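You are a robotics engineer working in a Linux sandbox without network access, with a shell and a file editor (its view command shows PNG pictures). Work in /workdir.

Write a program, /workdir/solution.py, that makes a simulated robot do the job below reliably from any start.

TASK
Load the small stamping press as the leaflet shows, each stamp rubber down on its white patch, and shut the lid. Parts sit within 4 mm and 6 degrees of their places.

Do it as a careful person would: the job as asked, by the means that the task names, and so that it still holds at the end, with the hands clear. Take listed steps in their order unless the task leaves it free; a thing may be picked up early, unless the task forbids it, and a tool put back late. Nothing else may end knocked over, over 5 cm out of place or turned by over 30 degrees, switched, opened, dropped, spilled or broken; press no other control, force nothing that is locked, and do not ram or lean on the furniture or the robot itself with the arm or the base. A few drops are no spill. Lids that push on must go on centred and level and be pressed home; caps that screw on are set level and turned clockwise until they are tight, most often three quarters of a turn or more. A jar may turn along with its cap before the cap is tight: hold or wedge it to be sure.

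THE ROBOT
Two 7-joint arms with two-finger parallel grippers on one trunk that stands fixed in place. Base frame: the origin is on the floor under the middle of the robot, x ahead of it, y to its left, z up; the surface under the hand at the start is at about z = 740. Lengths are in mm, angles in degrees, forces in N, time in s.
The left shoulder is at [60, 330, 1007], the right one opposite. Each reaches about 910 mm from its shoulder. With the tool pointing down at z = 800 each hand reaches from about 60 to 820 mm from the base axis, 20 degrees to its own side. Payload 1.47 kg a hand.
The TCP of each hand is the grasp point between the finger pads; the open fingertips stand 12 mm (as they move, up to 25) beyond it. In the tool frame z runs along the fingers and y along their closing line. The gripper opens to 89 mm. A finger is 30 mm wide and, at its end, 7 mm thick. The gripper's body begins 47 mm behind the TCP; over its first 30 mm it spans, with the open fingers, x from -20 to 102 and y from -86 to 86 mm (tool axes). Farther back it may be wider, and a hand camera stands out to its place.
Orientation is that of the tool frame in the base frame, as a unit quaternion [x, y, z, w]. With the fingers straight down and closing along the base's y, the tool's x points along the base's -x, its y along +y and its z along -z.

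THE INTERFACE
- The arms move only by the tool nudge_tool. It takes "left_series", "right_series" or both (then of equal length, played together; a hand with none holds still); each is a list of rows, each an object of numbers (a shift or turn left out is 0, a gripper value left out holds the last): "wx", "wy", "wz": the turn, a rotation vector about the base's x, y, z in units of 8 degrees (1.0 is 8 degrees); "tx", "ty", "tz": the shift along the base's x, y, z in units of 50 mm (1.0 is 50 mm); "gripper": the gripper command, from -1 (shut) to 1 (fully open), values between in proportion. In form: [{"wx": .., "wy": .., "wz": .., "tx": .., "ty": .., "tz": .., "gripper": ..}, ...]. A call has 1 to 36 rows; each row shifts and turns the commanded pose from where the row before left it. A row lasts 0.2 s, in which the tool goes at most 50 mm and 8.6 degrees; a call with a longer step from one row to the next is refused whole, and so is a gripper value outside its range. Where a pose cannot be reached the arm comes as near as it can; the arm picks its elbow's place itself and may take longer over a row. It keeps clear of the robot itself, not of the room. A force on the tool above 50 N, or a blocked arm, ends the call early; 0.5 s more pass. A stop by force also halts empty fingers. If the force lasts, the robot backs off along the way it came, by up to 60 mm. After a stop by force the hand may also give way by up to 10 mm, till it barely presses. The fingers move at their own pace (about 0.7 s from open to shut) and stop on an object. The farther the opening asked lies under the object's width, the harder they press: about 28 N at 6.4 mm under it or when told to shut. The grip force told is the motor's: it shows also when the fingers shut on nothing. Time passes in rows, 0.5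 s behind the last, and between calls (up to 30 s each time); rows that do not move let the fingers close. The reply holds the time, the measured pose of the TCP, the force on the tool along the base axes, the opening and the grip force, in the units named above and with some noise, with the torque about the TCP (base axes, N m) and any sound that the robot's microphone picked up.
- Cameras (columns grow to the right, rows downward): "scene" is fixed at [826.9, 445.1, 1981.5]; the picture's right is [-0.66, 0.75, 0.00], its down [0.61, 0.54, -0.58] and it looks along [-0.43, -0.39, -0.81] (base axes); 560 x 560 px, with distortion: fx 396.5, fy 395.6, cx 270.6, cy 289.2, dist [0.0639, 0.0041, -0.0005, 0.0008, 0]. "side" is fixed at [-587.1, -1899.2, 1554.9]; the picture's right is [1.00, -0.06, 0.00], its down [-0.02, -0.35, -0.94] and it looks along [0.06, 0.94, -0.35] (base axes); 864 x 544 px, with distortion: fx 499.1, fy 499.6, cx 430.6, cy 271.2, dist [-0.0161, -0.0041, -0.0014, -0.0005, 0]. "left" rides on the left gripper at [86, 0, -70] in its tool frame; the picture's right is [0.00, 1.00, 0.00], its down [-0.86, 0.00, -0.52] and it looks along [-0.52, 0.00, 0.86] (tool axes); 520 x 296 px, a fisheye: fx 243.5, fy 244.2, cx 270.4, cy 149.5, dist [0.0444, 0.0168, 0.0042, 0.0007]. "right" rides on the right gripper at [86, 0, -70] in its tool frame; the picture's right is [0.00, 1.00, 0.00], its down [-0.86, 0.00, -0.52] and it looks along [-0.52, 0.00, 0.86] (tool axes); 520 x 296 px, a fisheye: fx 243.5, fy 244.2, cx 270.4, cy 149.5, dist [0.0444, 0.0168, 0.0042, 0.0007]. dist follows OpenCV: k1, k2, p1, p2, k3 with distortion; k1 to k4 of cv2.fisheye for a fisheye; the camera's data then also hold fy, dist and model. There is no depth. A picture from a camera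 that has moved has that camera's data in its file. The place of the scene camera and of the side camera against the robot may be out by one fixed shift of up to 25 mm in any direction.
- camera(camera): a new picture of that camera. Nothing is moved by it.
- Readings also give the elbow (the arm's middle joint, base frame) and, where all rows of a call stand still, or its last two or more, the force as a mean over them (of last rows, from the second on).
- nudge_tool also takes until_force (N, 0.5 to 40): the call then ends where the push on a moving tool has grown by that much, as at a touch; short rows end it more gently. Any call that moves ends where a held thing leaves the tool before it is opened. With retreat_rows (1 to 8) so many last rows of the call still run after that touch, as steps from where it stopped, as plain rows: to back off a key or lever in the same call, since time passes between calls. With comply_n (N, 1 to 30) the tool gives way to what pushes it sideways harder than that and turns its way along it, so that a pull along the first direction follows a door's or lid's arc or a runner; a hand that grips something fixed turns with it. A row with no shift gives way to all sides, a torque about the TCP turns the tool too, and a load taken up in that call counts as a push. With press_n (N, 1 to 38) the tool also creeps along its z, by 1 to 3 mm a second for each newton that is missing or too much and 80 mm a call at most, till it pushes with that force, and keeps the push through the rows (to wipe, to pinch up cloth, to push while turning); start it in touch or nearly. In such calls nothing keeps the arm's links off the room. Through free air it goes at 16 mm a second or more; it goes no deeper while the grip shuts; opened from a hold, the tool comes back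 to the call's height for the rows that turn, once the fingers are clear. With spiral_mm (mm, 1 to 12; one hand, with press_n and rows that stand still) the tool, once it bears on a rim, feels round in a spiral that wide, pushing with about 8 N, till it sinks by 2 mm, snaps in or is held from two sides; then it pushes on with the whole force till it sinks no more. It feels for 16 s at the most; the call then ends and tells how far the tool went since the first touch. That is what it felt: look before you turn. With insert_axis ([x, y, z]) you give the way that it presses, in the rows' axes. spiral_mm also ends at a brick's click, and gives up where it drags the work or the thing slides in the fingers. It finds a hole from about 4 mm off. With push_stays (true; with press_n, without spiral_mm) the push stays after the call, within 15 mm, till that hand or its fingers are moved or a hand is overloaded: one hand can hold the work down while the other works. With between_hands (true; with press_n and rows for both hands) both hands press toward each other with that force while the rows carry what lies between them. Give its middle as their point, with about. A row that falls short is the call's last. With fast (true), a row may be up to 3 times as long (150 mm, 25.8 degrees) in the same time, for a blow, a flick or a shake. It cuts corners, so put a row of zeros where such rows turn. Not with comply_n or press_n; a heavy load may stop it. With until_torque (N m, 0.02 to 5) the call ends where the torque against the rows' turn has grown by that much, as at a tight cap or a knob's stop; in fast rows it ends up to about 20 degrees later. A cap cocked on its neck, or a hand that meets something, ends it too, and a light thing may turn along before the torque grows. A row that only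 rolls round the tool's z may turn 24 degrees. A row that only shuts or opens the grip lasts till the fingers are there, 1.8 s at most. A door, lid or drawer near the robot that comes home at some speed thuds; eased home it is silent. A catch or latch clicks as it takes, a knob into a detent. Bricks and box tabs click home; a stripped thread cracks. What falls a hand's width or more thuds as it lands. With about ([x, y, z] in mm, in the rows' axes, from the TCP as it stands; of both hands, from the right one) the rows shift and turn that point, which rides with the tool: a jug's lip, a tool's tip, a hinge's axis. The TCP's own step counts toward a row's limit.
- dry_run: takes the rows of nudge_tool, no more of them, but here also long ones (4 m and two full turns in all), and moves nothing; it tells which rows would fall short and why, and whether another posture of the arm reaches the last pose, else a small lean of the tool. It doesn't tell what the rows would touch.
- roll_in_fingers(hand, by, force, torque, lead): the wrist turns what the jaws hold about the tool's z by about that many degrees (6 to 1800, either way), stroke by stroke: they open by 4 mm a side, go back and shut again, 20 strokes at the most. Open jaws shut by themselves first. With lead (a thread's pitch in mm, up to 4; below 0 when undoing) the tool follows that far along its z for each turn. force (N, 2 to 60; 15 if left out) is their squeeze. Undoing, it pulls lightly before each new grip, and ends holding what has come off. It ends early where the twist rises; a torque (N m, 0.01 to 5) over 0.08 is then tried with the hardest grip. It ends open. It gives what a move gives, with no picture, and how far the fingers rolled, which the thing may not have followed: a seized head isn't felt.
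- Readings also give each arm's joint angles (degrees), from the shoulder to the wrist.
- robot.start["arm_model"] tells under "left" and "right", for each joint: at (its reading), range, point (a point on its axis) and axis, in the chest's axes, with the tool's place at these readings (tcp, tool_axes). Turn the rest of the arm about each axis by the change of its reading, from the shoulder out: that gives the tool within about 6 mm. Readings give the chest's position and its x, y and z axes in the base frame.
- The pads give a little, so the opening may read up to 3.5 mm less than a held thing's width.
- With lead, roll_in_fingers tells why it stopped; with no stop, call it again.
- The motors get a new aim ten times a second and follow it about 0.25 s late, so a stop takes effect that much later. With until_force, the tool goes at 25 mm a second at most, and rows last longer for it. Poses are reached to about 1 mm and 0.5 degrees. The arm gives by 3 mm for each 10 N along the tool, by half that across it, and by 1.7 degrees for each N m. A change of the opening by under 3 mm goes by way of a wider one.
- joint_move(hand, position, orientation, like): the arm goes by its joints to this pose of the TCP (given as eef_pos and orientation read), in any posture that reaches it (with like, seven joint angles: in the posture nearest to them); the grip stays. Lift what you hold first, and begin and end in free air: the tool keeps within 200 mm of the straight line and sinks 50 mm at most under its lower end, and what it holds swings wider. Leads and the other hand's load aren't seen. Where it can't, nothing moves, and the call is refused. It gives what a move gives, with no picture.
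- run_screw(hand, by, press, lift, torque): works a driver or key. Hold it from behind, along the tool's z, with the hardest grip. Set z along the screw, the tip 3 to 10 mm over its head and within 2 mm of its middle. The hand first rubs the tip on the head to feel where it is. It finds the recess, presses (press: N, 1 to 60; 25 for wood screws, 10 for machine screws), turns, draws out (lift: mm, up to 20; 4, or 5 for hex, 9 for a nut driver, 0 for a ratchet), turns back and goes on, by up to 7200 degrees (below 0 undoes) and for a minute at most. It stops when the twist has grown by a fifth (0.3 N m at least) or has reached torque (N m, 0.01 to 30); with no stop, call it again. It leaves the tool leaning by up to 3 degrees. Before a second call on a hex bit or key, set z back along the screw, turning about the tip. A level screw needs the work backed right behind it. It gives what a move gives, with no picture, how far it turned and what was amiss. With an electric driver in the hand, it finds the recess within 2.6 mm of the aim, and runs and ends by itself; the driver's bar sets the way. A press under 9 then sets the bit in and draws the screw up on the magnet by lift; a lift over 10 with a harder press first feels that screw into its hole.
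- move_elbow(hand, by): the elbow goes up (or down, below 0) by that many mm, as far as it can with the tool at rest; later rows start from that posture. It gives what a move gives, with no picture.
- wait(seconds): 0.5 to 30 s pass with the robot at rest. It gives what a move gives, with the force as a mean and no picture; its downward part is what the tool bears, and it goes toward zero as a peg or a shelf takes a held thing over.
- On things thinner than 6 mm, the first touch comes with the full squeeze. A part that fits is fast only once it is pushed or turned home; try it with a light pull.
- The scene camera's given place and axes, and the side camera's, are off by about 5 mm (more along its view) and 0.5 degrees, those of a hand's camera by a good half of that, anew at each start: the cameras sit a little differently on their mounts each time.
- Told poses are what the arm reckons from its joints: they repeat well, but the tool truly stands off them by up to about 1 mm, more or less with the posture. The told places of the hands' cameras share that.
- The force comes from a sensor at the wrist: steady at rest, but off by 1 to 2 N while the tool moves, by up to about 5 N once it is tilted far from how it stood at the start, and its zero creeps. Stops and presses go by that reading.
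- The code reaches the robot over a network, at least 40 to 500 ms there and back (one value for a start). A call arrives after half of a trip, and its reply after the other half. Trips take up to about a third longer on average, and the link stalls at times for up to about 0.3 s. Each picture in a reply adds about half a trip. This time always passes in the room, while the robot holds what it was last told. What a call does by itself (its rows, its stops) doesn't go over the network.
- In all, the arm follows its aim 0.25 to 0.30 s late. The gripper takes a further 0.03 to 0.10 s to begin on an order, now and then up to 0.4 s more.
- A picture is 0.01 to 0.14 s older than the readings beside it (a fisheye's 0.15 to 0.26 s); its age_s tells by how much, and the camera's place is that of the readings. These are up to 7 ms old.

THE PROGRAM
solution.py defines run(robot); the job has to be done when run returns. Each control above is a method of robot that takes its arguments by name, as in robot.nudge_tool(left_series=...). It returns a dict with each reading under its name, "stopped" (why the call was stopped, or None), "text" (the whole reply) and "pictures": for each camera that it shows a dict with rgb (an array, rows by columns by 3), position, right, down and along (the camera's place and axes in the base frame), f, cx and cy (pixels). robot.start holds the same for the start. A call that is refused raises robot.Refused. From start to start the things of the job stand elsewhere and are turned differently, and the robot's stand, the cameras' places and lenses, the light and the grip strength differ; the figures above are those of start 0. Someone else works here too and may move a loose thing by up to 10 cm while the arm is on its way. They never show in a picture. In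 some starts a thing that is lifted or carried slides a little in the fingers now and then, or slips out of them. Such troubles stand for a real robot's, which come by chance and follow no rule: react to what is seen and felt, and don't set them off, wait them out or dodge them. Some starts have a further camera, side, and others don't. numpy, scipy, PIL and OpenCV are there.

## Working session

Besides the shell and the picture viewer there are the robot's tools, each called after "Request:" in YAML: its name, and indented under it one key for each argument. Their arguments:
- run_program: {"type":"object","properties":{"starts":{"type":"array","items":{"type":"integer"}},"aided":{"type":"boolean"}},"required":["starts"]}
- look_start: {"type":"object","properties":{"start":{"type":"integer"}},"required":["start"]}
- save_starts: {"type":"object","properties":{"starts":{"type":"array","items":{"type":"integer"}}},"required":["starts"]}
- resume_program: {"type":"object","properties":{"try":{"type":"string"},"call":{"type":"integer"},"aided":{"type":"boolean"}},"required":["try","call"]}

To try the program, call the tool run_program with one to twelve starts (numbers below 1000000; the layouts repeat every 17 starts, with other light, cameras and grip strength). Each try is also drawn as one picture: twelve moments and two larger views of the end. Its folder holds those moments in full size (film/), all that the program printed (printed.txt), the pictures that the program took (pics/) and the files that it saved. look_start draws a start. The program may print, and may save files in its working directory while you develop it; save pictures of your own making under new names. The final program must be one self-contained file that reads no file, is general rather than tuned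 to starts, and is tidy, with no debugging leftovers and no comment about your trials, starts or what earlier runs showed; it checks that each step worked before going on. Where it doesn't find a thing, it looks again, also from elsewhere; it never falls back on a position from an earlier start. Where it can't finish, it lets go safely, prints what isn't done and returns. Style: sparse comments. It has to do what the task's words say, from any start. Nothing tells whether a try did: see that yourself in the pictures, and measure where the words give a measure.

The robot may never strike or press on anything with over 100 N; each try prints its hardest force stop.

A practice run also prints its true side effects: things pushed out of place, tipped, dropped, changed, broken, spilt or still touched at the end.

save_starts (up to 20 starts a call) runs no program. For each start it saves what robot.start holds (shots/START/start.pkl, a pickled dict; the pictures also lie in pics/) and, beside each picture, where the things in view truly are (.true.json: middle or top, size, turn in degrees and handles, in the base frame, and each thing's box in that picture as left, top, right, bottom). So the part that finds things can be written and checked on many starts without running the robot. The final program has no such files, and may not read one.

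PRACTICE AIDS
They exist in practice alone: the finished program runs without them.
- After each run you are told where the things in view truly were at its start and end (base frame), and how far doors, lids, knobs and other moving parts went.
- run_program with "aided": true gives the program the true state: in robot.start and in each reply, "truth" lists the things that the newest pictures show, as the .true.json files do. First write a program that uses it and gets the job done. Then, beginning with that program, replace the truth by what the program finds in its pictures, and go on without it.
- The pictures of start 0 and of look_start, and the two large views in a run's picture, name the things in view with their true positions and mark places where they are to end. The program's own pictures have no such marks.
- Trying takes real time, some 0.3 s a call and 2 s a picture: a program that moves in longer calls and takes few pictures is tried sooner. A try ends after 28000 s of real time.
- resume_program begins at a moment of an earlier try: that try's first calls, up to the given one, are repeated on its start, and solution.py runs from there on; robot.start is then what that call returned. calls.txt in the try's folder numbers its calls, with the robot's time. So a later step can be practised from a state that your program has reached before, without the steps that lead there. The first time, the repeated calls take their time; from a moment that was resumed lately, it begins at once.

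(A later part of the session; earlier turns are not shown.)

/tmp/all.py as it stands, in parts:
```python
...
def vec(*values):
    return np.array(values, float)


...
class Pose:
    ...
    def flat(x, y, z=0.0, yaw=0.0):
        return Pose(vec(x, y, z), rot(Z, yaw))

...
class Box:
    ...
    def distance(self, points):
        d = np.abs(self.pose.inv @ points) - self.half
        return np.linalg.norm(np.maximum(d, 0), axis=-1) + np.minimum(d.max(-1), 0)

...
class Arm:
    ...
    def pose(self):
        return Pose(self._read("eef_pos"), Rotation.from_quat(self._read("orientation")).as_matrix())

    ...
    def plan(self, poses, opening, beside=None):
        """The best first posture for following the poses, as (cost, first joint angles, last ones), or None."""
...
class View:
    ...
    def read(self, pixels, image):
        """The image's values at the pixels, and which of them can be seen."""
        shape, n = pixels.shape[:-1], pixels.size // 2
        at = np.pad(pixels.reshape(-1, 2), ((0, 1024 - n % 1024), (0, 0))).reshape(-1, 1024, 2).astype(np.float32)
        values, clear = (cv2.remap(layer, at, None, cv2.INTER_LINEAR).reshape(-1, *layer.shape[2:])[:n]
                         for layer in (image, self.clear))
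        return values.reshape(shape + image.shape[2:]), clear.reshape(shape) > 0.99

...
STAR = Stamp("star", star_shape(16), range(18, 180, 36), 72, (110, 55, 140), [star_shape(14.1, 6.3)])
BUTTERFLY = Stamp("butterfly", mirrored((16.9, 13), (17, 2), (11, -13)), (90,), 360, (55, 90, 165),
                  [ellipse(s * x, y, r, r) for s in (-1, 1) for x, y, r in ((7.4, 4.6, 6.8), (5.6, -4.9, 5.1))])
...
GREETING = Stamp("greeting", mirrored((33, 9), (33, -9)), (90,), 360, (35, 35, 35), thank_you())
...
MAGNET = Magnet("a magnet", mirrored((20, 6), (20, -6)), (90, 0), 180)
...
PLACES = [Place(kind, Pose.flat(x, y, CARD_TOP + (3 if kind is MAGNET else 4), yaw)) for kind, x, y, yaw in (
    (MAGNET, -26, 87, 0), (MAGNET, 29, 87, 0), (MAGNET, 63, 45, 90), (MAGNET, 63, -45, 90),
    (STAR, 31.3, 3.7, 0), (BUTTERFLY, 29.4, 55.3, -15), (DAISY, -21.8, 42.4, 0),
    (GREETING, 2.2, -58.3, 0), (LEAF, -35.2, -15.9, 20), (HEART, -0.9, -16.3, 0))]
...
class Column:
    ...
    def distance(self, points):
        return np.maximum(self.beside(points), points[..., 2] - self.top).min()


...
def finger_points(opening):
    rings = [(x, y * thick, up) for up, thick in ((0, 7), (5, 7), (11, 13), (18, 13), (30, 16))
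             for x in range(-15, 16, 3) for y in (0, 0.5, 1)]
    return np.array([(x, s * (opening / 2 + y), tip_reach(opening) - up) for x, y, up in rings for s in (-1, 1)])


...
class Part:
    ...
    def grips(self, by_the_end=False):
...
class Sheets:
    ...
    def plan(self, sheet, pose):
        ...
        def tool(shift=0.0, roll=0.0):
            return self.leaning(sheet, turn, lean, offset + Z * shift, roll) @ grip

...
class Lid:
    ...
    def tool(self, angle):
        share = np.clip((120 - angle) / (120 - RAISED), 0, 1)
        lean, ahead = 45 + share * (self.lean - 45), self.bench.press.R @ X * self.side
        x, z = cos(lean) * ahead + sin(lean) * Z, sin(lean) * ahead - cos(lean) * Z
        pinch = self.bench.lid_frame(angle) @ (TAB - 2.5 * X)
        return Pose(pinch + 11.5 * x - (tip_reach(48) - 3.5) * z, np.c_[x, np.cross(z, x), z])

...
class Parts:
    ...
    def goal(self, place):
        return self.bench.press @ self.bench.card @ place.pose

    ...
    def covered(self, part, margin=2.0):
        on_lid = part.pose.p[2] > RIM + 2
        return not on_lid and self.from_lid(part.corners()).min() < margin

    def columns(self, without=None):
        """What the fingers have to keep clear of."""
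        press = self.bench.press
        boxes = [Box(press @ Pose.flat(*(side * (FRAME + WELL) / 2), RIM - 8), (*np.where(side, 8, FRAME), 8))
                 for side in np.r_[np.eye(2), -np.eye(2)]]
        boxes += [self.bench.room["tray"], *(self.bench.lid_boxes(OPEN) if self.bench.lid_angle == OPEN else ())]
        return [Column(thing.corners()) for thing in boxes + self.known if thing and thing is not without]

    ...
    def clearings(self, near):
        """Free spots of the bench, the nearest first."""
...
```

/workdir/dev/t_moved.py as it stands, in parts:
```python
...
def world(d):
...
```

Request:
run_program:
  starts: [225,226,227,228,229,230,231,232,233,234,235,236]
  aided: true

```text
start 225: the program ran to its end; ended at 1149 s after 658 calls; force stops 0; side effects: none; picture: runs/058_start225/film.png
truly, at the start (base frame, mm): small stamping press middle [579.0, -95.0, 749.0], turned 160.0 degrees; daisy rubber stamp middle [745.0, 262.0, 752.0], turned 90.0 degrees; butterfly rubber stamp middle [745.0, 198.0, 752.0], turned 90.0 degrees; star rubber stamp middle [746.0, 134.0, 752.0], turned 90.0 degrees; leaf rubber stamp middle [678.0, 270.0, 752.0], turned 90.0 degrees; heart rubber stamp middle [677.0, 222.0, 752.0], turned 90.0 degrees; greeting rubber stamp middle [678.0, 148.0, 752.0], turned 90.0 degrees; teal magnet middle [490.0, 216.0, 744.0], turned -36.0 degrees; teal magnet middle [818.0, 175.0, 744.0], turned -98.0 degrees; teal magnet middle [596.0, 347.0, 744.0], turned -79.0 degrees; teal magnet middle [520.0, 339.0, 744.0], turned -15.0 degrees; lilac card panel middle [698.0, -392.0, 803.0], turned -96.0 degrees; magnetic grid sheet middle [693.0, -432.0, 820.0], turned -96.0 degrees; thick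 foam pad middle [689.0, -472.0, 820.0], turned 84.0 degrees; small press lid middle [400.0, -31.0, 760.0], turned to 178.0 degrees (shut 0.0, open 178.0); stamp board middle [660.0, 200.0, 744.0], turned -90.0 degrees
truly, at the end (base frame, mm): small stamping press middle [579.0, -95.0, 749.0], turned 160.0 degrees; daisy rubber stamp middle [610.0, -133.0, 754.0], turned -20.0 degrees; butterfly rubber stamp middle [557.0, -128.0, 754.0], turned -35.0 degrees; star rubber stamp middle [573.0, -80.0, 754.0], turned -19.0 degrees; leaf rubber stamp middle [643.0, -83.0, 754.0], turned 0.0 degrees; heart rubber stamp middle [612.0, -71.0, 754.0], turned -19.0 degrees; greeting rubber stamp middle [624.0, -31.0, 754.0], turned -20.0 degrees; teal magnet middle [600.0, -176.0, 753.0], turned -20.0 degrees; teal magnet middle [530.0, -107.0, 753.0], turned -110.0 degrees; teal magnet middle [561.0, -22.0, 753.0], turned -110.0 degrees; teal magnet middle [549.0, -158.0, 753.0], turned -20.0 degrees; lilac card panel middle [605.0, -86.0, 750.0], turned 160.0 degrees; magnetic grid sheet middle [582.0, -96.0, 749.0], turned 160.0 degrees; thick foam pad middle [583.0, -96.0, 746.0], turned 160.0 degrees; small press lid middle [583.0, -97.0, 761.0], turned to -0.2 degrees (shut 0.0, open 178.0); press leaflet middle [911.0, -90.0, 873.0], turned -88.0 degrees
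truly, parts that move: small press lid turns from 0 (shut) to 178 (open) degrees: 178 at the start, -0.2 to 178 on the way, -0.2 at the end
The press is loaded and shut.
fo0.7 gr0.3 li0.7 te0.3 te0.9 te1.1 te0.7 st1.2 bu2.0 da1.5 gr1.5 le1.1 he0.7 lid[-0.2] 303slid 670lost 673miss

start 226: the program ran to its end; ended at 1411 s after 845 calls; force stops 0; side effects: none; picture: runs/058_start226/film.png
truly, at the start (base frame, mm): small stamping press middle [678.0, -73.0, 749.0], turned -90.0 degrees; daisy rubber stamp middle [745.0, 262.0, 752.0], turned 90.0 degrees; butterfly rubber stamp middle [745.0, 198.0, 752.0], turned 90.0 degrees; star rubber stamp middle [746.0, 134.0, 752.0], turned 90.0 degrees; leaf rubber stamp middle [678.0, 270.0, 752.0], turned 90.0 degrees; heart rubber stamp middle [677.0, 222.0, 752.0], turned 90.0 degrees; greeting rubber stamp middle [678.0, 148.0, 752.0], turned 90.0 degrees; teal magnet middle [707.0, 355.0, 744.0], turned -148.0 degrees; teal magnet middle [523.0, 306.0, 744.0], turned -122.0 degrees; teal magnet middle [800.0, 170.0, 746.0], turned -96.0 degrees; teal magnet middle [552.0, 90.0, 751.0], turned 95.0 degrees; lilac card panel middle [639.0, -412.0, 803.0], turned -78.0 degrees; magnetic grid sheet middle [648.0, -451.0, 820.0], turned -78.0 degrees; thick foam pad middle [657.0, -490.0, 820.0], turned 102.0 degrees; small press lid middle [678.0, -262.0, 760.0], turned to 178.0 degrees (shut 0.0, open 178.0); stamp board middle [660.0, 200.0, 744.0], turned -90.0 degrees
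truly, at the end (base frame, mm): small stamping press middle [680.0, -72.0, 749.0], turned -90.0 degrees; daisy rubber stamp middle [706.0, -29.0, 754.0], turned 90.0 degrees; butterfly rubber stamp middle [718.0, -81.0, 754.0], turned 75.0 degrees; star rubber stamp middle [668.0, -81.0, 754.0], turned 90.0 degrees; leaf rubber stamp middle [647.0, -15.0, 754.0], turned 110.0 degrees; heart rubber stamp middle [647.0, -48.0, 754.0], turned 90.0 degrees; greeting rubber stamp middle [606.0, -52.0, 754.0], turned 90.0 degrees; teal magnet middle [751.0, -22.0, 753.0], turned 90.0 degrees; teal magnet middle [751.0, -80.0, 753.0], turned 91.0 degrees; teal magnet middle [617.0, -114.0, 753.0], turned 1.0 degrees; teal magnet middle [710.0, -113.0, 753.0], turned -180.0 degrees; lilac card panel middle [663.0, -50.0, 750.0], turned -90.0 degrees; magnetic grid sheet middle [680.0, -69.0, 749.0], turned -90.0 degrees; thick foam pad middle [680.0, -68.0, 746.0], turned -90.0 degrees; small press lid middle [680.0, -67.0, 761.0], turned to -0.2 degrees (shut 0.0, open 178.0); press leaflet middle [905.0, -85.0, 873.0], turned -90.0 degrees
truly, parts that move: small press lid turns from 0 (shut) to 178 (open) degrees: 178 at the start, -0.2 to 178 on the way, -0.2 at the end
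The press is loaded and shut.
fo0.5 gr0.5 li1.2 te3.1 te2.1 te2.9 te0.4 st1.2 bu1.4 da1.8 gr2.6 le1.2 he2.2 lid[-0.2] 420miss 530miss 661lost 664miss 1204lost 1207miss

start 227: the program ran to its end; ended at 1080 s after 677 calls; force stops 0; side effects: none; picture: runs/058_start227/film.png
truly, at the start (base frame, mm): small stamping press middle [550.0, -2.0, 749.0], turned 92.0 degrees; daisy rubber stamp middle [745.0, 412.0, 752.0], turned 90.0 degrees; butterfly rubber stamp middle [745.0, 348.0, 752.0], turned 90.0 degrees; star rubber stamp middle [747.0, 284.0, 752.0], turned 90.0 degrees; leaf rubber stamp middle [678.0, 420.0, 752.0], turned 90.0 degrees; heart rubber stamp middle [678.0, 372.0, 752.0], turned 90.0 degrees; greeting rubber stamp middle [678.0, 298.0, 752.0], turned 90.0 degrees; teal magnet middle [619.0, 321.0, 752.0], turned -139.0 degrees; teal magnet middle [682.0, 517.0, 744.0], turned -50.0 degrees; teal magnet middle [581.0, 487.0, 744.0], turned 111.0 degrees; teal magnet middle [699.0, 99.0, 744.0], turned 105.0 degrees; lilac card panel middle [611.0, -245.0, 803.0], turned -67.0 degrees; magnetic grid sheet middle [626.0, -282.0, 820.0], turned -67.0 degrees; thick foam pad middle [642.0, -319.0, 820.0], turned 113.0 degrees; small press lid middle [544.0, 188.0, 760.0], turned to 178.0 degrees (shut 0.0, open 178.0); stamp board middle [660.0, 350.0, 744.0], turned -90.0 degrees
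truly, at the end (base frame, mm): small stamping press middle [551.0, -2.0, 749.0], turned 92.0 degrees; daisy rubber stamp middle [528.0, -47.0, 754.0], turned -43.0 degrees; butterfly rubber stamp middle [513.0, 4.0, 754.0], turned -102.0 degrees; star rubber stamp middle [564.0, 9.0, 754.0], turned -87.0 degrees; leaf rubber stamp middle [586.0, -58.0, 754.0], turned -67.0 degrees; heart rubber stamp middle [585.0, -24.0, 754.0], turned -87.0 degrees; greeting rubber stamp middle [627.0, -19.0, 754.0], turned -88.0 degrees; teal magnet middle [611.0, 41.0, 753.0], turned -178.0 degrees; teal magnet middle [521.0, 38.0, 753.0], turned 3.0 degrees; teal magnet middle [480.0, 3.0, 753.0], turned 93.0 degrees; teal magnet middle [483.0, -52.0, 753.0], turned 92.0 degrees; lilac card panel middle [569.0, -23.0, 750.0], turned 92.0 degrees; magnetic grid sheet middle [550.0, -6.0, 749.0], turned 92.0 degrees; thick foam pad middle [551.0, -7.0, 746.0], turned 92.0 degrees; small press lid middle [551.0, -7.0, 761.0], turned to -0.2 degrees (shut 0.0, open 178.0); sheet holder middle [626.0, -282.0, 756.0], turned -67.0 degrees
truly, parts that move: small press lid turns from 0 (shut) to 178 (open) degrees: 178 at the start, -0.2 to 178 on the way, -0.2 at the end; brown carton back wall turns from 90 (shut) to 0 (open) degrees: 178 at the start, 178 to 178 on the way, 178 at the end
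The press is loaded and shut.
fo1.5 gr1.3 li1.0 te1.2 te1.8 te1.3 te1.7 st1.0 bu0.6 da0.9/y45 gr1.5 le1.6 he1.7 lid[-0.2] 211slid 445miss 738lost 741miss 895lost 898miss

start 228: the program ran to its end; ended at 1374 s after 703 calls; force stops 0; side effects: none; picture: runs/058_start228/film.png
truly, at the start (base frame, mm): small stamping press middle [608.0, -35.0, 749.0], turned 171.0 degrees; daisy rubber stamp middle [695.0, 412.0, 752.0], turned 90.0 degrees; butterfly rubber stamp middle [695.0, 348.0, 752.0], turned 90.0 degrees; star rubber stamp middle [696.0, 284.0, 752.0], turned 90.0 degrees; leaf rubber stamp middle [628.0, 420.0, 752.0], turned 90.0 degrees; heart rubber stamp middle [627.0, 372.0, 752.0], turned 90.0 degrees; greeting rubber stamp middle [628.0, 298.0, 752.0], turned 90.0 degrees; teal magnet middle [525.0, 260.0, 752.0], turned -170.0 degrees; teal magnet middle [384.0, 363.0, 744.0], turned -1.0 degrees; teal magnet middle [450.0, 225.0, 744.0], turned 91.0 degrees; teal magnet middle [452.0, 85.0, 744.0], turned 56.0 degrees; lilac card panel middle [598.0, -253.0, 803.0], turned -77.0 degrees; magnetic grid sheet middle [607.0, -292.0, 820.0], turned -77.0 degrees; thick foam pad middle [615.0, -331.0, 820.0], turned 103.0 degrees; small press lid middle [421.0, -5.0, 760.0], turned to 178.0 degrees (shut 0.0, open 178.0); sheet holder middle [607.0, -292.0, 756.0], turned -77.0 degrees
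truly, at the end (base frame, mm): small stamping press middle [608.0, -34.0, 749.0], turned 172.0 degrees; daisy rubber stamp middle [647.0, -64.0, 754.0], turned -8.0 degrees; butterfly rubber stamp middle [595.0, -69.0, 754.0], turned -23.0 degrees; star rubber stamp middle [600.0, -20.0, 754.0], turned -8.0 degrees; leaf rubber stamp middle [669.0, -9.0, 754.0], turned 13.0 degrees; heart rubber stamp middle [634.0, -3.0, 754.0], turned -8.0 degrees; greeting rubber stamp middle [637.0, 39.0, 754.0], turned -7.0 degrees; teal magnet middle [589.0, -103.0, 753.0], turned 173.0 degrees; teal magnet middle [644.0, -110.0, 753.0], turned -8.0 degrees; teal magnet middle [563.0, -55.0, 753.0], turned 82.0 degrees; teal magnet middle [576.0, 33.0, 753.0], turned 82.0 degrees; lilac card panel middle [632.0, -20.0, 750.0], turned 172.0 degrees; magnetic grid sheet middle [611.0, -35.0, 749.0], turned 172.0 degrees; thick foam pad middle [612.0, -34.0, 746.0], turned 172.0 degrees; small press lid middle [612.0, -35.0, 761.0], turned to -0.2 degrees (shut 0.0, open 178.0); press leaflet middle [860.0, 79.0, 873.0], turned -89.0 degrees
truly, parts that move: small press lid turns from 0 (shut) to 178 (open) degrees: 178 at the start, -0.2 to 178 on the way, -0.2 at the end
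The press is loaded and shut.
fo0.7 gr0.7 li1.0 te2.2 te2.8 te0.4 te1.2 st0.3 bu1.0 da0.7 gr0.5 le1.0 he0.9 lid[-0.2]

start 229: the program ran to its end; ended at 1137 s after 645 calls; force stops 0; side effects: none; picture: runs/058_start229/film.png
truly, at the start (base frame, mm): small stamping press middle [524.0, -30.0, 749.0], turned 114.0 degrees; daisy rubber stamp middle [695.0, 362.0, 752.0], turned 90.0 degrees; butterfly rubber stamp middle [695.0, 298.0, 752.0], turned 90.0 degrees; star rubber stamp middle [696.0, 234.0, 752.0], turned 90.0 degrees; leaf rubber stamp middle [628.0, 370.0, 752.0], turned 90.0 degrees; heart rubber stamp middle [627.0, 322.0, 752.0], turned 90.0 degrees; greeting rubber stamp middle [628.0, 248.0, 752.0], turned 90.0 degrees; teal magnet middle [761.0, 440.0, 744.0], turned 138.0 degrees; teal magnet middle [723.0, 46.0, 744.0], turned -56.0 degrees; teal magnet middle [721.0, 110.0, 744.0], turned 83.0 degrees; teal magnet middle [678.0, 143.0, 744.0], turned 109.0 degrees; lilac card panel middle [578.0, -309.0, 803.0], turned -95.0 degrees; magnetic grid sheet middle [574.0, -349.0, 820.0], turned -95.0 degrees; thick foam pad middle [570.0, -389.0, 820.0], turned 85.0 degrees; sheet holder middle [574.0, -349.0, 756.0], turned -95.0 degrees; small press lid middle [446.0, 143.0, 760.0], turned to 178.0 degrees (shut 0.0, open 178.0)
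truly, at the end (base frame, mm): small stamping press middle [524.0, -30.0, 749.0], turned 114.0 degrees; daisy rubber stamp middle [518.0, -81.0, 754.0], turned -66.0 degrees; butterfly rubber stamp middle [487.0, -38.0, 754.0], turned -80.0 degrees; star rubber stamp middle [531.0, -17.0, 754.0], turned -66.0 degrees; leaf rubber stamp middle [578.0, -69.0, 754.0], turned -45.0 degrees; heart rubber stamp middle [564.0, -37.0, 754.0], turned -66.0 degrees; greeting rubber stamp middle [602.0, -17.0, 754.0], turned -66.0 degrees; teal magnet middle [563.0, 33.0, 753.0], turned -155.0 degrees; teal magnet middle [457.0, -51.0, 753.0], turned -65.0 degrees; teal magnet middle [480.0, -102.0, 753.0], turned 114.0 degrees; teal magnet middle [482.0, -3.0, 753.0], turned 24.0 degrees; lilac card panel middle [549.0, -42.0, 750.0], turned 114.0 degrees; magnetic grid sheet middle [525.0, -34.0, 749.0], turned 114.0 degrees; thick foam pad middle [526.0, -34.0, 746.0], turned 115.0 degrees; small press lid middle [526.0, -35.0, 761.0], turned to -0.2 degrees (shut 0.0, open 178.0); press leaflet middle [855.0, 15.0, 873.0], turned -90.0 degrees
truly, parts that move: small press lid turns from 0 (shut) to 178 (open) degrees: 178 at the start, -0.2 to 178 on the way, -0.2 at the end; brown carton back wall turns from 90 (shut) to 0 (open) degrees: 178 at the start, 178 to 178 on the way, 178 at the end
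The press is loaded and shut.
fo1.0 gr0.9 li0.3 te1.2 te1.6 te0.6 te1.4 st1.4 bu0.5 da2.4 gr1.5 le1.7 he1.1 lid[-0.2] 535miss

start 230: the program ran to its end; ended at 1014 s after 633 calls; force stops 0; side effects: none; picture: runs/058_start230/film.png
truly, at the start (base frame, mm): small stamping press middle [555.0, 65.0, 749.0], turned -73.0 degrees; daisy rubber stamp middle [745.0, 412.0, 752.0], turned 90.0 degrees; butterfly rubber stamp middle [745.0, 348.0, 752.0], turned 90.0 degrees; star rubber stamp middle [747.0, 284.0, 752.0], turned 90.0 degrees; leaf rubber stamp middle [678.0, 420.0, 752.0], turned 90.0 degrees; heart rubber stamp middle [678.0, 372.0, 752.0], turned 90.0 degrees; greeting rubber stamp middle [678.0, 298.0, 752.0], turned 90.0 degrees; teal magnet middle [444.0, 241.0, 744.0], turned -154.0 degrees; teal magnet middle [684.0, 503.0, 744.0], turned 54.0 degrees; teal magnet middle [831.0, 427.0, 744.0], turned 143.0 degrees; teal magnet middle [530.0, 455.0, 750.0], turned 128.0 degrees; lilac card panel middle [638.0, -250.0, 803.0], turned -89.0 degrees; magnetic grid sheet middle [639.0, -290.0, 820.0], turned 91.0 degrees; thick foam pad middle [640.0, -330.0, 820.0], turned 92.0 degrees; small press lid middle [611.0, -116.0, 760.0], turned to 178.0 degrees (shut 0.0, open 178.0); stamp board middle [660.0, 350.0, 744.0], turned -90.0 degrees
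truly, at the end (base frame, mm): small stamping press middle [555.0, 65.0, 749.0], turned -73.0 degrees; daisy rubber stamp middle [565.0, 114.0, 754.0], turned 108.0 degrees; butterfly rubber stamp middle [593.0, 69.0, 754.0], turned 93.0 degrees; star rubber stamp middle [546.0, 53.0, 754.0], turned 107.0 degrees; leaf rubber stamp middle [506.0, 109.0, 754.0], turned 127.0 degrees; heart rubber stamp middle [515.0, 77.0, 754.0], turned 107.0 degrees; greeting rubber stamp middle [477.0, 61.0, 754.0], turned 107.0 degrees; teal magnet middle [506.0, 7.0, 753.0], turned -162.0 degrees; teal magnet middle [607.0, 131.0, 753.0], turned 107.0 degrees; teal magnet middle [623.0, 78.0, 753.0], turned 107.0 degrees; teal magnet middle [592.0, 34.0, 753.0], turned -163.0 degrees; lilac card panel middle [531.0, 81.0, 750.0], turned -73.0 degrees; magnetic grid sheet middle [554.0, 69.0, 749.0], turned -73.0 degrees; thick foam pad middle [554.0, 70.0, 746.0], turned -73.0 degrees; small press lid middle [553.0, 70.0, 761.0], turned to -0.2 degrees (shut 0.0, open 178.0); stamp board middle [660.0, 350.0, 744.0], turned -90.0 degrees
truly, parts that move: small press lid turns from 0 (shut) to 178 (open) degrees: 178 at the start, -0.2 to 178 on the way, -0.2 at the end
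The press is loaded and shut.
fo1.7 gr0.7 li0.9 te0.4 te0.4 te1.3 te1.2 st1.2 bu0.6 da0.7 gr0.7 le0.4 he1.0 lid[-0.2]

start 231: the program ran to its end; ended at 1227 s after 743 calls; force stops 0; side effects: none; picture: runs/058_start231/film.png
truly, at the start (base frame, mm): small stamping press middle [406.0, 0.0, 749.0], turned 79.0 degrees; daisy rubber stamp middle [695.0, 412.0, 752.0], turned 90.0 degrees; butterfly rubber stamp middle [695.0, 348.0, 752.0], turned 90.0 degrees; star rubber stamp middle [697.0, 284.0, 752.0], turned 90.0 degrees; leaf rubber stamp middle [628.0, 420.0, 752.0], turned 90.0 degrees; heart rubber stamp middle [628.0, 372.0, 752.0], turned 90.0 degrees; greeting rubber stamp middle [628.0, 298.0, 752.0], turned 90.0 degrees; teal magnet middle [446.0, 205.0, 744.0], turned -30.0 degrees; teal magnet middle [756.0, 360.0, 744.0], turned -135.0 degrees; teal magnet middle [460.0, 282.0, 744.0], turned -84.0 degrees; teal magnet middle [384.0, 310.0, 744.0], turned 97.0 degrees; lilac card panel middle [579.0, -231.0, 803.0], turned -114.0 degrees; magnetic grid sheet middle [562.0, -268.0, 820.0], turned -114.0 degrees; thick foam pad middle [546.0, -304.0, 820.0], turned 66.0 degrees; sheet holder middle [562.0, -268.0, 756.0], turned -114.0 degrees; small press lid middle [441.0, 187.0, 760.0], turned to 178.0 degrees (shut 0.0, open 178.0)
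truly, at the end (base frame, mm): small stamping press middle [407.0, 0.0, 749.0], turned 79.0 degrees; daisy rubber stamp middle [375.0, -38.0, 754.0], turned -100.0 degrees; butterfly rubber stamp middle [372.0, 15.0, 754.0], turned -115.0 degrees; star rubber stamp middle [421.0, 8.0, 754.0], turned -100.0 degrees; leaf rubber stamp middle [430.0, -61.0, 754.0], turned -80.0 degrees; heart rubber stamp middle [437.0, -27.0, 754.0], turned -100.0 degrees; greeting rubber stamp middle [478.0, -33.0, 754.0], turned -101.0 degrees; teal magnet middle [477.0, 31.0, 753.0], turned -10.0 degrees; teal magnet middle [330.0, -34.0, 753.0], turned -101.0 degrees; teal magnet middle [388.0, 48.0, 753.0], turned -10.0 degrees; teal magnet middle [341.0, 22.0, 753.0], turned 79.0 degrees; lilac card panel middle [421.0, -23.0, 750.0], turned 79.0 degrees; magnetic grid sheet middle [407.0, -3.0, 749.0], turned 79.0 degrees; thick foam pad middle [406.0, -3.0, 746.0], turned 79.0 degrees; small press lid middle [406.0, -4.0, 761.0], turned to -0.2 degrees (shut 0.0, open 178.0); sheet holder middle [562.0, -268.0, 756.0], turned -114.0 degrees
truly, parts that move: small press lid turns from 0 (shut) to 178 (open) degrees: 178 at the start, -0.2 to 178 on the way, -0.2 at the end
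The press is loaded and shut.
fo0.6 gr0.8 li1.4 te0.9 te2.5 te2.4 te1.5 st0.8 bu0.8 da0.5 gr0.9 le0.9 he1.2 lid[-0.2] 402miss

start 232: the program ran to its end; ended at 975 s after 651 calls; force stops 0; side effects: none; picture: runs/058_start232/film.png
truly, at the start (base frame, mm): small stamping press middle [587.0, -175.0, 749.0], turned 165.0 degrees; daisy rubber stamp middle [695.0, 312.0, 752.0], turned 90.0 degrees; butterfly rubber stamp middle [695.0, 248.0, 752.0], turned 90.0 degrees; star rubber stamp middle [696.0, 184.0, 752.0], turned 90.0 degrees; leaf rubber stamp middle [628.0, 320.0, 752.0], turned 90.0 degrees; heart rubber stamp middle [627.0, 272.0, 752.0], turned 90.0 degrees; greeting rubber stamp middle [628.0, 198.0, 752.0], turned 90.0 degrees; teal magnet middle [493.0, 320.0, 752.0], turned 131.0 degrees; teal magnet middle [452.0, 63.0, 744.0], turned 148.0 degrees; teal magnet middle [643.0, 127.0, 748.0], turned 57.0 degrees; teal magnet middle [766.0, 303.0, 744.0], turned -90.0 degrees; lilac card panel middle [616.0, -370.0, 803.0], turned -98.0 degrees; magnetic grid sheet middle [610.0, -410.0, 820.0], turned -98.0 degrees; thick foam pad middle [605.0, -449.0, 820.0], turned 82.0 degrees; small press lid middle [404.0, -126.0, 760.0], turned to 178.0 degrees (shut 0.0, open 178.0); teal napkin middle [616.0, 512.0, 762.0], its own corners [[526.0, 576.0, 783.0], [540.0, 447.0, 744.0], [699.0, 454.0, 744.0], [674.0, 573.0, 744.0]], 29% lying open
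truly, at the end (base frame, mm): small stamping press middle [587.0, -175.0, 749.0], turned 165.0 degrees; daisy rubber stamp middle [622.0, -210.0, 754.0], turned -15.0 degrees; butterfly rubber stamp middle [570.0, -210.0, 754.0], turned -30.0 degrees; star rubber stamp middle [580.0, -160.0, 754.0], turned -14.0 degrees; leaf rubber stamp middle [650.0, -158.0, 754.0], turned 6.0 degrees; heart rubber stamp middle [616.0, -147.0, 754.0], turned -15.0 degrees; greeting rubber stamp middle [625.0, -108.0, 754.0], turned -15.0 degrees; teal magnet middle [538.0, -191.0, 753.0], turned 75.0 degrees; teal magnet middle [563.0, -104.0, 753.0], turned -105.0 degrees; teal magnet middle [561.0, -241.0, 753.0], turned -15.0 degrees; teal magnet middle [615.0, -254.0, 753.0], turned -15.0 degrees; lilac card panel middle [612.0, -163.0, 750.0], turned 165.0 degrees; magnetic grid sheet middle [591.0, -176.0, 749.0], turned 165.0 degrees; thick foam pad middle [590.0, -176.0, 746.0], turned 165.0 degrees; small press lid middle [591.0, -176.0, 761.0], turned to -0.2 degrees (shut 0.0, open 178.0); sheet holder middle [613.0, -408.0, 756.0], turned -98.0 degrees
truly, parts that move: small press lid turns from 0 (shut) to 178 (open) degrees: 178 at the start, -0.2 to 178 on the way, -0.2 at the end
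The press is loaded and shut.
fo0.4 gr0.6 li0.4 te0.4 te1.6 te2.1 te0.6 st0.9 bu1.0 da0.7 gr1.8 le1.3 he1.6 lid[-0.2] 291slid 566miss

start 233: the program ran to its end; ended at 1032 s after 682 calls; force stops 0; side effects: none; picture: runs/058_start233/film.png
truly, at the start (base frame, mm): small stamping press middle [604.0, -25.0, 749.0], turned 148.0 degrees; daisy rubber stamp middle [745.0, 362.0, 752.0], turned 90.0 degrees; butterfly rubber stamp middle [745.0, 298.0, 752.0], turned 90.0 degrees; star rubber stamp middle [746.0, 234.0, 752.0], turned 90.0 degrees; leaf rubber stamp middle [678.0, 370.0, 752.0], turned 90.0 degrees; heart rubber stamp middle [677.0, 322.0, 752.0], turned 90.0 degrees; greeting rubber stamp middle [678.0, 248.0, 752.0], turned 90.0 degrees; teal magnet middle [685.0, 167.0, 744.0], turned -113.0 degrees; teal magnet middle [825.0, 398.0, 744.0], turned 10.0 degrees; teal magnet middle [524.0, 368.0, 749.0], turned -140.0 degrees; teal magnet middle [395.0, 282.0, 744.0], turned -170.0 degrees; lilac card panel middle [666.0, -291.0, 803.0], turned -81.0 degrees; magnetic grid sheet middle [672.0, -330.0, 820.0], turned -81.0 degrees; thick foam pad middle [679.0, -370.0, 820.0], turned 99.0 degrees; stamp board middle [660.0, 300.0, 744.0], turned -90.0 degrees; small press lid middle [443.0, 76.0, 760.0], turned to 178.0 degrees (shut 0.0, open 178.0)
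truly, at the end (base frame, mm): small stamping press middle [604.0, -25.0, 749.0], turned 148.0 degrees; daisy rubber stamp middle [627.0, -68.0, 754.0], turned -31.0 degrees; butterfly rubber stamp middle [578.0, -53.0, 754.0], turned -46.0 degrees; star rubber stamp middle [602.0, -8.0, 754.0], turned -31.0 degrees; leaf rubber stamp middle [670.0, -26.0, 754.0], turned -10.0 degrees; heart rubber stamp middle [640.0, -8.0, 754.0], turned -31.0 degrees; greeting rubber stamp middle [659.0, 30.0, 754.0], turned -31.0 degrees; teal magnet middle [608.0, -109.0, 753.0], turned -31.0 degrees; teal magnet middle [561.0, -80.0, 753.0], turned -31.0 degrees; teal magnet middle [601.0, 50.0, 753.0], turned -121.0 degrees; teal magnet middle [554.0, -27.0, 753.0], turned -122.0 degrees; lilac card panel middle [632.0, -21.0, 750.0], turned 148.0 degrees; magnetic grid sheet middle [607.0, -27.0, 749.0], turned 148.0 degrees; thick foam pad middle [608.0, -26.0, 746.0], turned 148.0 degrees; small press lid middle [608.0, -27.0, 761.0], turned to -0.2 degrees (shut 0.0, open 178.0); press leaflet middle [908.0, -41.0, 873.0], turned -88.0 degrees
truly, parts that move: small press lid turns from 0 (shut) to 178 (open) degrees: 178 at the start, -0.2 to 178 on the way, -0.2 at the end
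The press is loaded and shut.
fo1.3 gr0.2 li0.3 te0.8 te0.7 te0.8 te0.6 st1.1 bu0.4 da1.4 gr1.2 le0.5 he1.2 lid[-0.2] 321miss 624lost 627miss

start 234: the program ran to its end; ended at 1089 s after 691 calls; force stops 0; side effects: none; picture: runs/058_start234/film.png
truly, at the start (base frame, mm): small stamping press middle [589.0, -37.0, 749.0], turned 122.0 degrees; daisy rubber stamp middle [695.0, 362.0, 752.0], turned 90.0 degrees; butterfly rubber stamp middle [695.0, 298.0, 752.0], turned 90.0 degrees; star rubber stamp middle [696.0, 234.0, 752.0], turned 90.0 degrees; leaf rubber stamp middle [628.0, 370.0, 752.0], turned 90.0 degrees; heart rubber stamp middle [627.0, 322.0, 752.0], turned 90.0 degrees; greeting rubber stamp middle [628.0, 248.0, 752.0], turned 90.0 degrees; teal magnet middle [706.0, 423.0, 746.0], turned -171.0 degrees; teal magnet middle [385.0, 242.0, 744.0], turned -19.0 degrees; teal magnet middle [475.0, 304.0, 744.0], turned -86.0 degrees; teal magnet middle [606.0, 445.0, 744.0], turned 50.0 degrees; lilac card panel middle [646.0, -293.0, 803.0], turned -102.0 degrees; magnetic grid sheet middle [637.0, -332.0, 820.0], turned -102.0 degrees; thick foam pad middle [629.0, -372.0, 820.0], turned 78.0 degrees; small press lid middle [488.0, 124.0, 760.0], turned to 178.0 degrees (shut 0.0, open 178.0); stamp board middle [610.0, 300.0, 744.0], turned -90.0 degrees
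truly, at the end (base frame, mm): small stamping press middle [589.0, -37.0, 749.0], turned 122.0 degrees; daisy rubber stamp middle [591.0, -87.0, 754.0], turned -58.0 degrees; butterfly rubber stamp middle [553.0, -49.0, 754.0], turned -72.0 degrees; star rubber stamp middle [594.0, -21.0, 754.0], turned -57.0 degrees; leaf rubber stamp middle [648.0, -66.0, 754.0], turned -37.0 degrees; heart rubber stamp middle [630.0, -37.0, 754.0], turned -58.0 degrees; greeting rubber stamp middle [663.0, -12.0, 754.0], turned -57.0 degrees; teal magnet middle [619.0, 32.0, 753.0], turned -147.0 degrees; teal magnet middle [555.0, -113.0, 753.0], turned -57.0 degrees; teal magnet middle [526.0, -66.0, 753.0], turned -58.0 degrees; teal magnet middle [545.0, -15.0, 753.0], turned 32.0 degrees; lilac card panel middle [615.0, -45.0, 750.0], turned 122.0 degrees; magnetic grid sheet middle [590.0, -40.0, 749.0], turned 122.0 degrees; thick foam pad middle [591.0, -39.0, 746.0], turned 122.0 degrees; small press lid middle [591.0, -41.0, 761.0], turned to -0.2 degrees (shut 0.0, open 178.0); press leaflet middle [852.0, 1.0, 873.0], turned -89.0 degrees
truly, parts that move: small press lid turns from 0 (shut) to 178 (open) degrees: 178 at the start, -0.2 to 178 on the way, -0.2 at the end
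The press is loaded and shut.
fo1.0 gr0.9 li0.9 te1.8 te2.0 te1.9 te0.9 st1.0 bu1.5 da0.9 gr0.8 le0.6 he0.5 lid[-0.2] 492miss 514miss

start 235: the program ran to its end; ended at 1488 s after 871 calls; force stops 0; side effects: none; picture: runs/058_start235/film.png
truly, at the start (base frame, mm): small stamping press middle [517.0, -57.0, 749.0], turned 106.0 degrees; daisy rubber stamp middle [695.0, 362.0, 752.0], turned 90.0 degrees; butterfly rubber stamp middle [695.0, 298.0, 752.0], turned 90.0 degrees; star rubber stamp middle [697.0, 234.0, 752.0], turned 90.0 degrees; leaf rubber stamp middle [628.0, 370.0, 752.0], turned 90.0 degrees; heart rubber stamp middle [628.0, 322.0, 752.0], turned 90.0 degrees; greeting rubber stamp middle [628.0, 248.0, 752.0], turned 90.0 degrees; teal magnet middle [432.0, 222.0, 744.0], turned 161.0 degrees; teal magnet middle [757.0, 315.0, 744.0], turned -126.0 degrees; teal magnet middle [552.0, 287.0, 752.0], turned -168.0 degrees; teal magnet middle [489.0, 284.0, 752.0], turned 50.0 degrees; lilac card panel middle [578.0, -277.0, 803.0], turned -90.0 degrees; magnetic grid sheet middle [578.0, -317.0, 820.0], turned -90.0 degrees; thick foam pad middle [578.0, -357.0, 820.0], turned 90.0 degrees; small press lid middle [464.0, 125.0, 760.0], turned to 178.0 degrees (shut 0.0, open 178.0); sheet holder middle [578.0, -317.0, 756.0], turned -90.0 degrees
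truly, at the end (base frame, mm): small stamping press middle [517.0, -57.0, 749.0], turned 106.0 degrees; daisy rubber stamp middle [506.0, -104.0, 754.0], turned -73.0 degrees; butterfly rubber stamp middle [478.0, -58.0, 754.0], turned -89.0 degrees; star rubber stamp middle [526.0, -44.0, 754.0], turned -74.0 degrees; leaf rubber stamp middle [565.0, -101.0, 754.0], turned -52.0 degrees; heart rubber stamp middle [556.0, -68.0, 754.0], turned -73.0 degrees; greeting rubber stamp middle [595.0, -53.0, 754.0], turned -74.0 degrees; teal magnet middle [565.0, 2.0, 753.0], turned -164.0 degrees; teal magnet middle [463.0, -122.0, 753.0], turned -74.0 degrees; teal magnet middle [478.0, -24.0, 753.0], turned -164.0 degrees; teal magnet middle [445.0, -67.0, 753.0], turned 106.0 degrees; lilac card panel middle [540.0, -72.0, 750.0], turned 106.0 degrees; magnetic grid sheet middle [518.0, -60.0, 749.0], turned 106.0 degrees; thick foam pad middle [519.0, -60.0, 746.0], turned 106.0 degrees; small press lid middle [518.0, -61.0, 761.0], turned to -0.2 degrees (shut 0.0, open 178.0); sheet holder middle [578.0, -317.0, 756.0], turned -90.0 degrees
truly, parts that move: small press lid turns from 0 (shut) to 178 (open) degrees: 178 at the start, -0.2 to 178 on the way, -0.2 at the end
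The press is loaded and shut.
fo1.1 gr0.4 li0.7 te1.0 te4.1 te1.7 te1.9 st0.6 bu2.0 da1.5 gr1.5 le1.1 he1.1 lid[-0.2] 524miss 768miss

start 236: the program ran to its end; ended at 1358 s after 708 calls; force stops 0; side effects: none; picture: runs/058_start236/film.png
truly, at the start (base frame, mm): small stamping press middle [562.0, -157.0, 749.0], turned 82.0 degrees; daisy rubber stamp middle [695.0, 262.0, 752.0], turned 90.0 degrees; butterfly rubber stamp middle [695.0, 198.0, 752.0], turned 90.0 degrees; star rubber stamp middle [696.0, 134.0, 752.0], turned 90.0 degrees; leaf rubber stamp middle [628.0, 270.0, 752.0], turned 90.0 degrees; heart rubber stamp middle [627.0, 222.0, 752.0], turned 90.0 degrees; greeting rubber stamp middle [628.0, 148.0, 752.0], turned 90.0 degrees; teal magnet middle [801.0, 213.0, 744.0], turned -4.0 degrees; teal magnet middle [538.0, 250.0, 752.0], turned -36.0 degrees; teal magnet middle [698.0, 320.0, 749.0], turned -60.0 degrees; teal magnet middle [467.0, 241.0, 746.0], turned -100.0 degrees; lilac card panel middle [596.0, -393.0, 803.0], turned -81.0 degrees; magnetic grid sheet middle [602.0, -433.0, 820.0], turned -81.0 degrees; thick foam pad middle [608.0, -472.0, 820.0], turned 99.0 degrees; stamp board middle [610.0, 200.0, 744.0], turned -90.0 degrees; small press lid middle [589.0, 31.0, 760.0], turned to 178.0 degrees (shut 0.0, open 178.0)
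truly, at the end (base frame, mm): small stamping press middle [563.0, -156.0, 749.0], turned 82.0 degrees; daisy rubber stamp middle [695.0, 262.0, 752.0], turned 90.0 degrees; butterfly rubber stamp middle [589.0, -93.0, 760.0], turned 172.0 degrees; star rubber stamp middle [578.0, -149.0, 754.0], turned -99.0 degrees; leaf rubber stamp middle [628.0, 270.0, 752.0], turned 90.0 degrees; heart rubber stamp middle [627.0, 222.0, 752.0], turned 90.0 degrees; greeting rubber stamp middle [430.0, 187.0, 744.0], turned 90.0 degrees; teal magnet middle [541.0, -111.0, 753.0], turned -8.0 degrees; teal magnet middle [488.0, -195.0, 753.0], turned -98.0 degrees; teal magnet middle [495.0, -139.0, 753.0], turned -98.0 degrees; teal magnet middle [632.0, -124.0, 753.0], turned 172.0 degrees; lilac card panel middle [578.0, -180.0, 750.0], turned 82.0 degrees; magnetic grid sheet middle [562.0, -159.0, 749.0], turned 82.0 degrees; thick foam pad middle [564.0, -161.0, 746.0], turned 82.0 degrees; small press lid middle [590.0, 31.0, 760.0], turned to 178.0 degrees (shut 0.0, open 178.0); stamp board middle [610.0, 200.0, 744.0], turned -90.0 degrees
truly, parts that move: small press lid turns from 0 (shut) to 178 (open) degrees: 178 at the start, 45.4 to 178 on the way, 178 at the end
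Not done: stamps, shutting the lid (the butterfly stamp is not to be found).
fo2.1 gr0.7 li0.3 te1.5 te0.8 te1.0 te1.0 st1.4 bu79.8/y-75/t32 da485.4/y-172 gr425.9/y-172 le488.4/y168 he406.3/y-172 lid[178.0] 972lost 975miss
```

```bash
cd /workdir; grep -n "sits a mag\|miss\| card \|put\|hover" runs/058_start235/trace.txt | cut -c1-210 | cut -d: -f2-; echo;  awk '$1>950' runs/058_start236/trace.txt | cut -c1-200 | head -24
```

```text
113 hover  r o3.9 |thick  hand[-0.2 -0.2 73. ] y84 t50
262 hover  r o1.5 |magnet hand[-0.3 -0.2 72.2] y83 t50
408 hover  r o1.2 |lilac  hand[-0.9 -0.8 54.5] y85 t50
455 card [-17.9 -14.7  -0. ] 0.14  r o88.8
474 card [-17.6 -17.6  -0. ] 0.17  r o88.8
524 miss the fingers got no hold of a magnet 
572 put [-0.4 -0.6  1.1] [-0.7 -0.9  0.9]  l o12.0 |teal m hand[-12.9   0.1  26.7] y0 t0
600 hover True  l o12.0 |teal m hand[-0.3  0.6 24. ] y0 t1
609 put [-1.   0.1 -0.3] [-0.8 -1.   0.7]  l o12.0 |teal m hand[-0.6  0.5 24.4] y0 t1
614 sits a magnet 0.94 0.28 0.00 -0.48 
644 hover True  l o12.0 |teal m hand[-0.7 -1.1 23.8] y-0 t1
655 put [-0.6  0.3  0.1] [ 0.2 -0.8  0.8]  l o12.0 |teal m hand[55.7 -1.  24.8] y-0 t0 |teal m hand[-0.6 -0.7 24.8] y-0 t2
660 sits a magnet 0.94 0.20 0.00 -0.34 
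688 hover True  l o12.0 |teal m hand[ 1.   0.2 23.5] y-0 t0
699 put [-0.5  0.8 -0.1] [-0.3 -0.7  0.9]  l o12.0 |teal m hand[ 0.3 -0.6 23.6] y-0 t1 |magnet hand[28.8 45.1 28.4] y90 t0
704 sits a magnet 1.1 0.21 0.00 -0.74  |teal m [ 46.   28.4 753. ] y90 t0
768 miss a magnet is no longer there 
973 put [-0.3 -0.5 -0.3] [-0.1 -1.1  0.9]  l o12.0 |teal m hand[ 0.  -0.6 24.1] y0 t0
1040 hover True  l o12.0 |teal m hand[ 0.9 -0.4 24.1] y-0 t0 |press  [   7.8 -354.9  873. ] y163 t0
1051 put [ 0.2  0.7 -0.3] [ 0.3 -0.8  0.9]  l o12.0 |teal m hand[ 0.4 -1.1 24.4] y-0 t0 |teal m hand[-132.4   89.2   24.9] y90 t0 |teal m hand[-90.2  -1.6  24.6] y-0 t0 |magnet hand[-61.9  44.2  28.6] y90 t
1056 sits a magnet 1.6 0.48 0.00 -0.48 
1061 sits a magnet 0.85 0.22 0.00 0.13 
1061 sits a magnet 0.94 0.40 0.00 0.55 
1061 sits a magnet 1.1 0.21 0.00 -0.24 
1061 sits a magnet 0.69 0.55 0.00 0.00 
1064 card [-17.  -17.7   0. ] 0.05  r o88.8
1097 hover True  l o28.8 |star r hand[ 0.9 -0.3 21.9] y72 t180
1106 put [-0.3 -0.3 -0.7] [-0.2 -0.9  1. ]  l o28.8 |star r hand[ 0.8 -1.  22.8] y72 t180
1145 hover True  l o26.1 |butter hand[-7.5 -0.7 24.5] y-0 t180
1153 put [-0.3  0.5 -0.6] [-0.2 -0.6  1.1]  l o26.1 |butter hand[-7.5 -0.4 24.9] y-0 t180
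1197 hover True  l o39.6 |daisy  hand[-1.9 -0.4 21.7] y38 t180
1206 put [ 0.   0.  -0.3] [ 0.  -0.6  1.1]  l o39.6 |daisy  hand[-1.3 -0.2 22.3] y38 t180
1246 hover True  l o39.9 |daisy  hand[-2.3  0.6 21.2] y-89 t180
1255 put [ 0.2  0.2 -1. ] [-0.3 -0.7  1. ]  l o39.9 |daisy  hand[-1.8  0.3 21.6] y-89 t180 |lilac  hand[-43.7  22.5  25.5] y90 t0
1304 hover True  l o18.0 |greeti hand[-0.6 -0.8 23. ] y0 t180
1313 put [-0.  -0.2 -0.2] [-0.2 -0.9  1.1]  l o18.0 |greeti hand[-0.9 -1.2 23.6] y-0 t180
1358 hover True  l o19.5 |leaf r hand[ 8.4 -0.4 26.1] y78 t180
1368 put [ 0.3 -0.6  2.1] [-0.1 -1.2  1.3]  l o19.5 |leaf r hand[ 7.9 -0.2 25.9] y78 t180
1406 hover True  l o24.9 |heart  hand[-0.5 -1.  22.5] y0 t180
1415 put [ 0.8  0.2 -1. ] [ 0.  -1.   0.9]  l o24.9 |heart  hand[-0.4 -0.6 22.7] y0 t179
1425 sits a magnet 1.0 0.15 -0.00 0.25 
1425 sits a magnet 2.9 0.05 -0.00 -1.7 
1425 sits a magnet 1.3 0.24 -0.00 -0.04 
1425 sits a magnet 1.1 0.32 -0.00 0.09 

952 inspect the butterfly stamp [694.5 196.8 752.4] -90 [-0.  0.  1.] 1.0  l o33.6
957 refit the butterfly stamp 1.0 0.04 0.10  l o34.8
964 down -0.37 26 35 1.0  l o34.8
967 held  l o26.0 |butter hand[-10.    0.6  22.2] y0 t180
972 STOP nudge_tool stopped in row 14 (left hand): the held thing left the tool; the commanded pose is now the measured one
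972 lost stopped in row 14 (left hand): the held thing left  l o0.0 |butter [185.1 -12.9 766. ] y85 t178
975 miss the butterfly stamp slipped from the fingers 
981 inspect the butterfly stamp [601.8  19.7 765.9] -13 [-0.  0.  1.] 1.0  l o0.0
999 slide [34.7  4.9  0. ] [-1.  -2.3  4.7]  l o0.0 |butter [193.3 -13.7 775. ] y92 t92
1006 inspect the butterfly stamp None  l o0.0
1015 inspect the butterfly stamp None  l o0.0
1026 inspect the butterfly stamp None  l o0.0
1034 around [601.8  54.7] [('e dai', 0.93, 698.0, 262.0), ('e lea', 0.9, 629.0, 271.0), ('e hea', 0.96, 629.0, 222.0)]  l o88.8
1044 around [ 563.  -161.4] [('e dai', 0.93, 698.0, 262.0), ('e lea', 0.9, 629.0, 271.0), ('e hea', 0.96, 629.0, 222.0)]  l o88.8
1054 around [620. 220.] [('e lea', 0.9, 629.0, 271.0), ('e hea', 0.96, 629.0, 222.0), ('e dai', 0.94, 697.0, 264.0)]  l o88.8
1065 around [580. 430.] [('e lea', 0.9, 629.0, 271.0), ('e hea', 0.96, 629.0, 222.0), ('e dai', 0.94, 697.0, 264.0)]  l o88.8
1076 around [420. 280.] [('e lea', 0.9, 629.0, 271.0), ('e hea', 0.96, 629.0, 222.0), ('e dai', 0.94, 697.0, 264.0)]  l o88.8
1086 around [720.  60.] [('e lea', 0.9, 629.0, 271.0), ('e hea', 0.96, 629.0, 222.0), ('e dai', 0.94, 697.0, 264.0)]  l o88.8
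1096 around [430.  20.] [('e lea', 0.9, 629.0, 271.0), ('e hea', 0.96, 629.0, 222.0), ('e dai', 0.94, 697.0, 264.0)]  l o88.8
1107 track False 0.99 0.72 0.02  l o88.8
1107 tab 0.00 1.0 0.00  l o88.8
1107 tab 178.0 0.53 0.32  l o88.8
1112 track False 0.96 0.58 0.08  l o88.8
1112 tab 0.00 1.0 0.00  l o88.8
```

```bash
cd /workdir; cat > /tmp/a.py <<'E'
__name__='x'
exec(open('/workdir/dev/t_moved.py').read())
b,P,T=world('/workdir/runs/058_start236')
P.known=[p for p in P.known if p.kind not in (MAGNET,STAR,BUTTERFLY,GREETING)]
for pl in PLACES[:5]:
    p=Part(pl.kind,P.goal(pl)); P.known.append(p); P.placed[pl]=p
part=Part(BUTTERFLY,Pose.flat(601.8,19.7,765.9,-13)); P.known.append(part)
print(P.covered(part),part.tilted,[round(c.top,1) for c in P.columns(part)])
goals=[P.goal(PLACES[5])]
print(P.plan(part,goals))
cols=[c for c in P.columns(part) if c.top>part.pose.p[2]]
for g in part.grips():
    take=part.pose@g.tool; f=finger_points(g.width+5)
    print(round(g.cost,1),[round(c.distance(take@f),1) for c in cols],[round(c.distance(goals[0]@g.tool@f),1) for c in cols], [bool(a.plan([take+Z*40,take],35)) for a in (b.left,b.right)])
print(list(P.clearings(vec(460,-60,0))))
E
python3 /tmp/a.py
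```

```text
False False [np.float64(758.0), np.float64(758.0), np.float64(758.0), np.float64(758.0), np.float64(790.0), np.float64(766.0), np.float64(767.2), np.float64(752.0), np.float64(752.0), np.float64(752.0), np.float64(757.3), np.float64(757.3), np.float64(757.3), np.float64(757.3), np.float64(758.3)]
None
0.0 [np.float64(335.4), np.float64(-1.9), np.float64(64.8)] [np.float64(508.7), np.float64(60.9), np.float64(248.8)] [True, True]
1.0 [np.float64(333.4), np.float64(-1.9), np.float64(64.0)] [np.float64(517.0), np.float64(69.6), np.float64(257.5)] [True, True]
1.0 [np.float64(337.4), np.float64(-1.9), np.float64(65.6)] [np.float64(500.4), np.float64(52.2), np.float64(240.1)] [True, True]
1.2 [np.float64(335.1), np.float64(-1.9), np.float64(64.7)] [np.float64(507.0), np.float64(57.8), np.float64(245.7)] [True, True]
1.2 [np.float64(335.8), np.float64(-1.9), np.float64(65.0)] [np.float64(507.7), np.float64(59.9), np.float64(247.7)] [True, True]
2.5 [np.float64(334.9), np.float64(-1.9), np.float64(64.6)] [np.float64(503.9), np.float64(54.6), np.float64(242.4)] [True, True]
2.5 [np.float64(336.7), np.float64(-1.9), np.float64(65.3)] [np.float64(506.9), np.float64(59.0), np.float64(246.9)] [False, False]
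3.5 [np.float64(334.2), np.float64(-1.9), np.float64(64.3)] [np.float64(505.7), np.float64(56.4), np.float64(244.3)] [True, True]
3.5 [np.float64(338.3), np.float64(-1.9), np.float64(66.0)] [np.float64(503.9), np.float64(55.9), np.float64(243.7)] [False, False]
0.0 [np.float64(335.4), np.float64(-1.9), np.float64(64.8)] [np.float64(508.7), np.float64(60.9), np.float64(248.8)] [True, True]
1.0 [np.float64(337.4), np.float64(-1.9), np.float64(65.6)] [np.float64(500.4), np.float64(52.2), np.float64(240.1)] [True, True]
1.0 [np.float64(333.4), np.float64(-1.9), np.float64(64.0)] [np.float64(517.0), np.float64(69.6), np.float64(257.5)] [True, True]
1.2 [np.float64(335.8), np.float64(-1.9), np.float64(65.0)] [np.float64(507.7), np.float64(59.9), np.float64(247.7)] [True, True]
1.2 [np.float64(335.1), np.float64(-1.9), np.float64(64.7)] [np.float64(507.0), np.float64(57.8), np.float64(245.7)] [True, True]
2.5 [np.float64(336.7), np.float64(-1.9), np.float64(65.3)] [np.float64(506.9), np.float64(59.0), np.float64(246.9)] [False, False]
2.5 [np.float64(334.9), np.float64(-1.9), np.float64(64.6)] [np.float64(503.9), np.float64(54.6), np.float64(242.4)] [True, True]
3.5 [np.float64(338.3), np.float64(-1.9), np.float64(66.0)] [np.float64(503.9), np.float64(55.9), np.float64(243.7)] [False, False]
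3.5 [np.float64(334.2), np.float64(-1.9), np.float64(64.3)] [np.float64(505.7), np.float64(56.4), np.float64(244.3)] [True, True]
[array([405., -20., 740.]), array([390., -95., 740.]), array([ 385., -165.,  740.]), array([320., -85., 740.]), array([415.,  85., 740.]), array([ 315., -155.,  740.]), array([345.,  75., 740.]), array([430., 185., 740.]), array([355., 185., 740.]), array([280., 185., 740.]), array([400., 250., 740.]), array([325., 250., 740.]), array([460., 300., 740.]), array([370., 315., 740.])]
```

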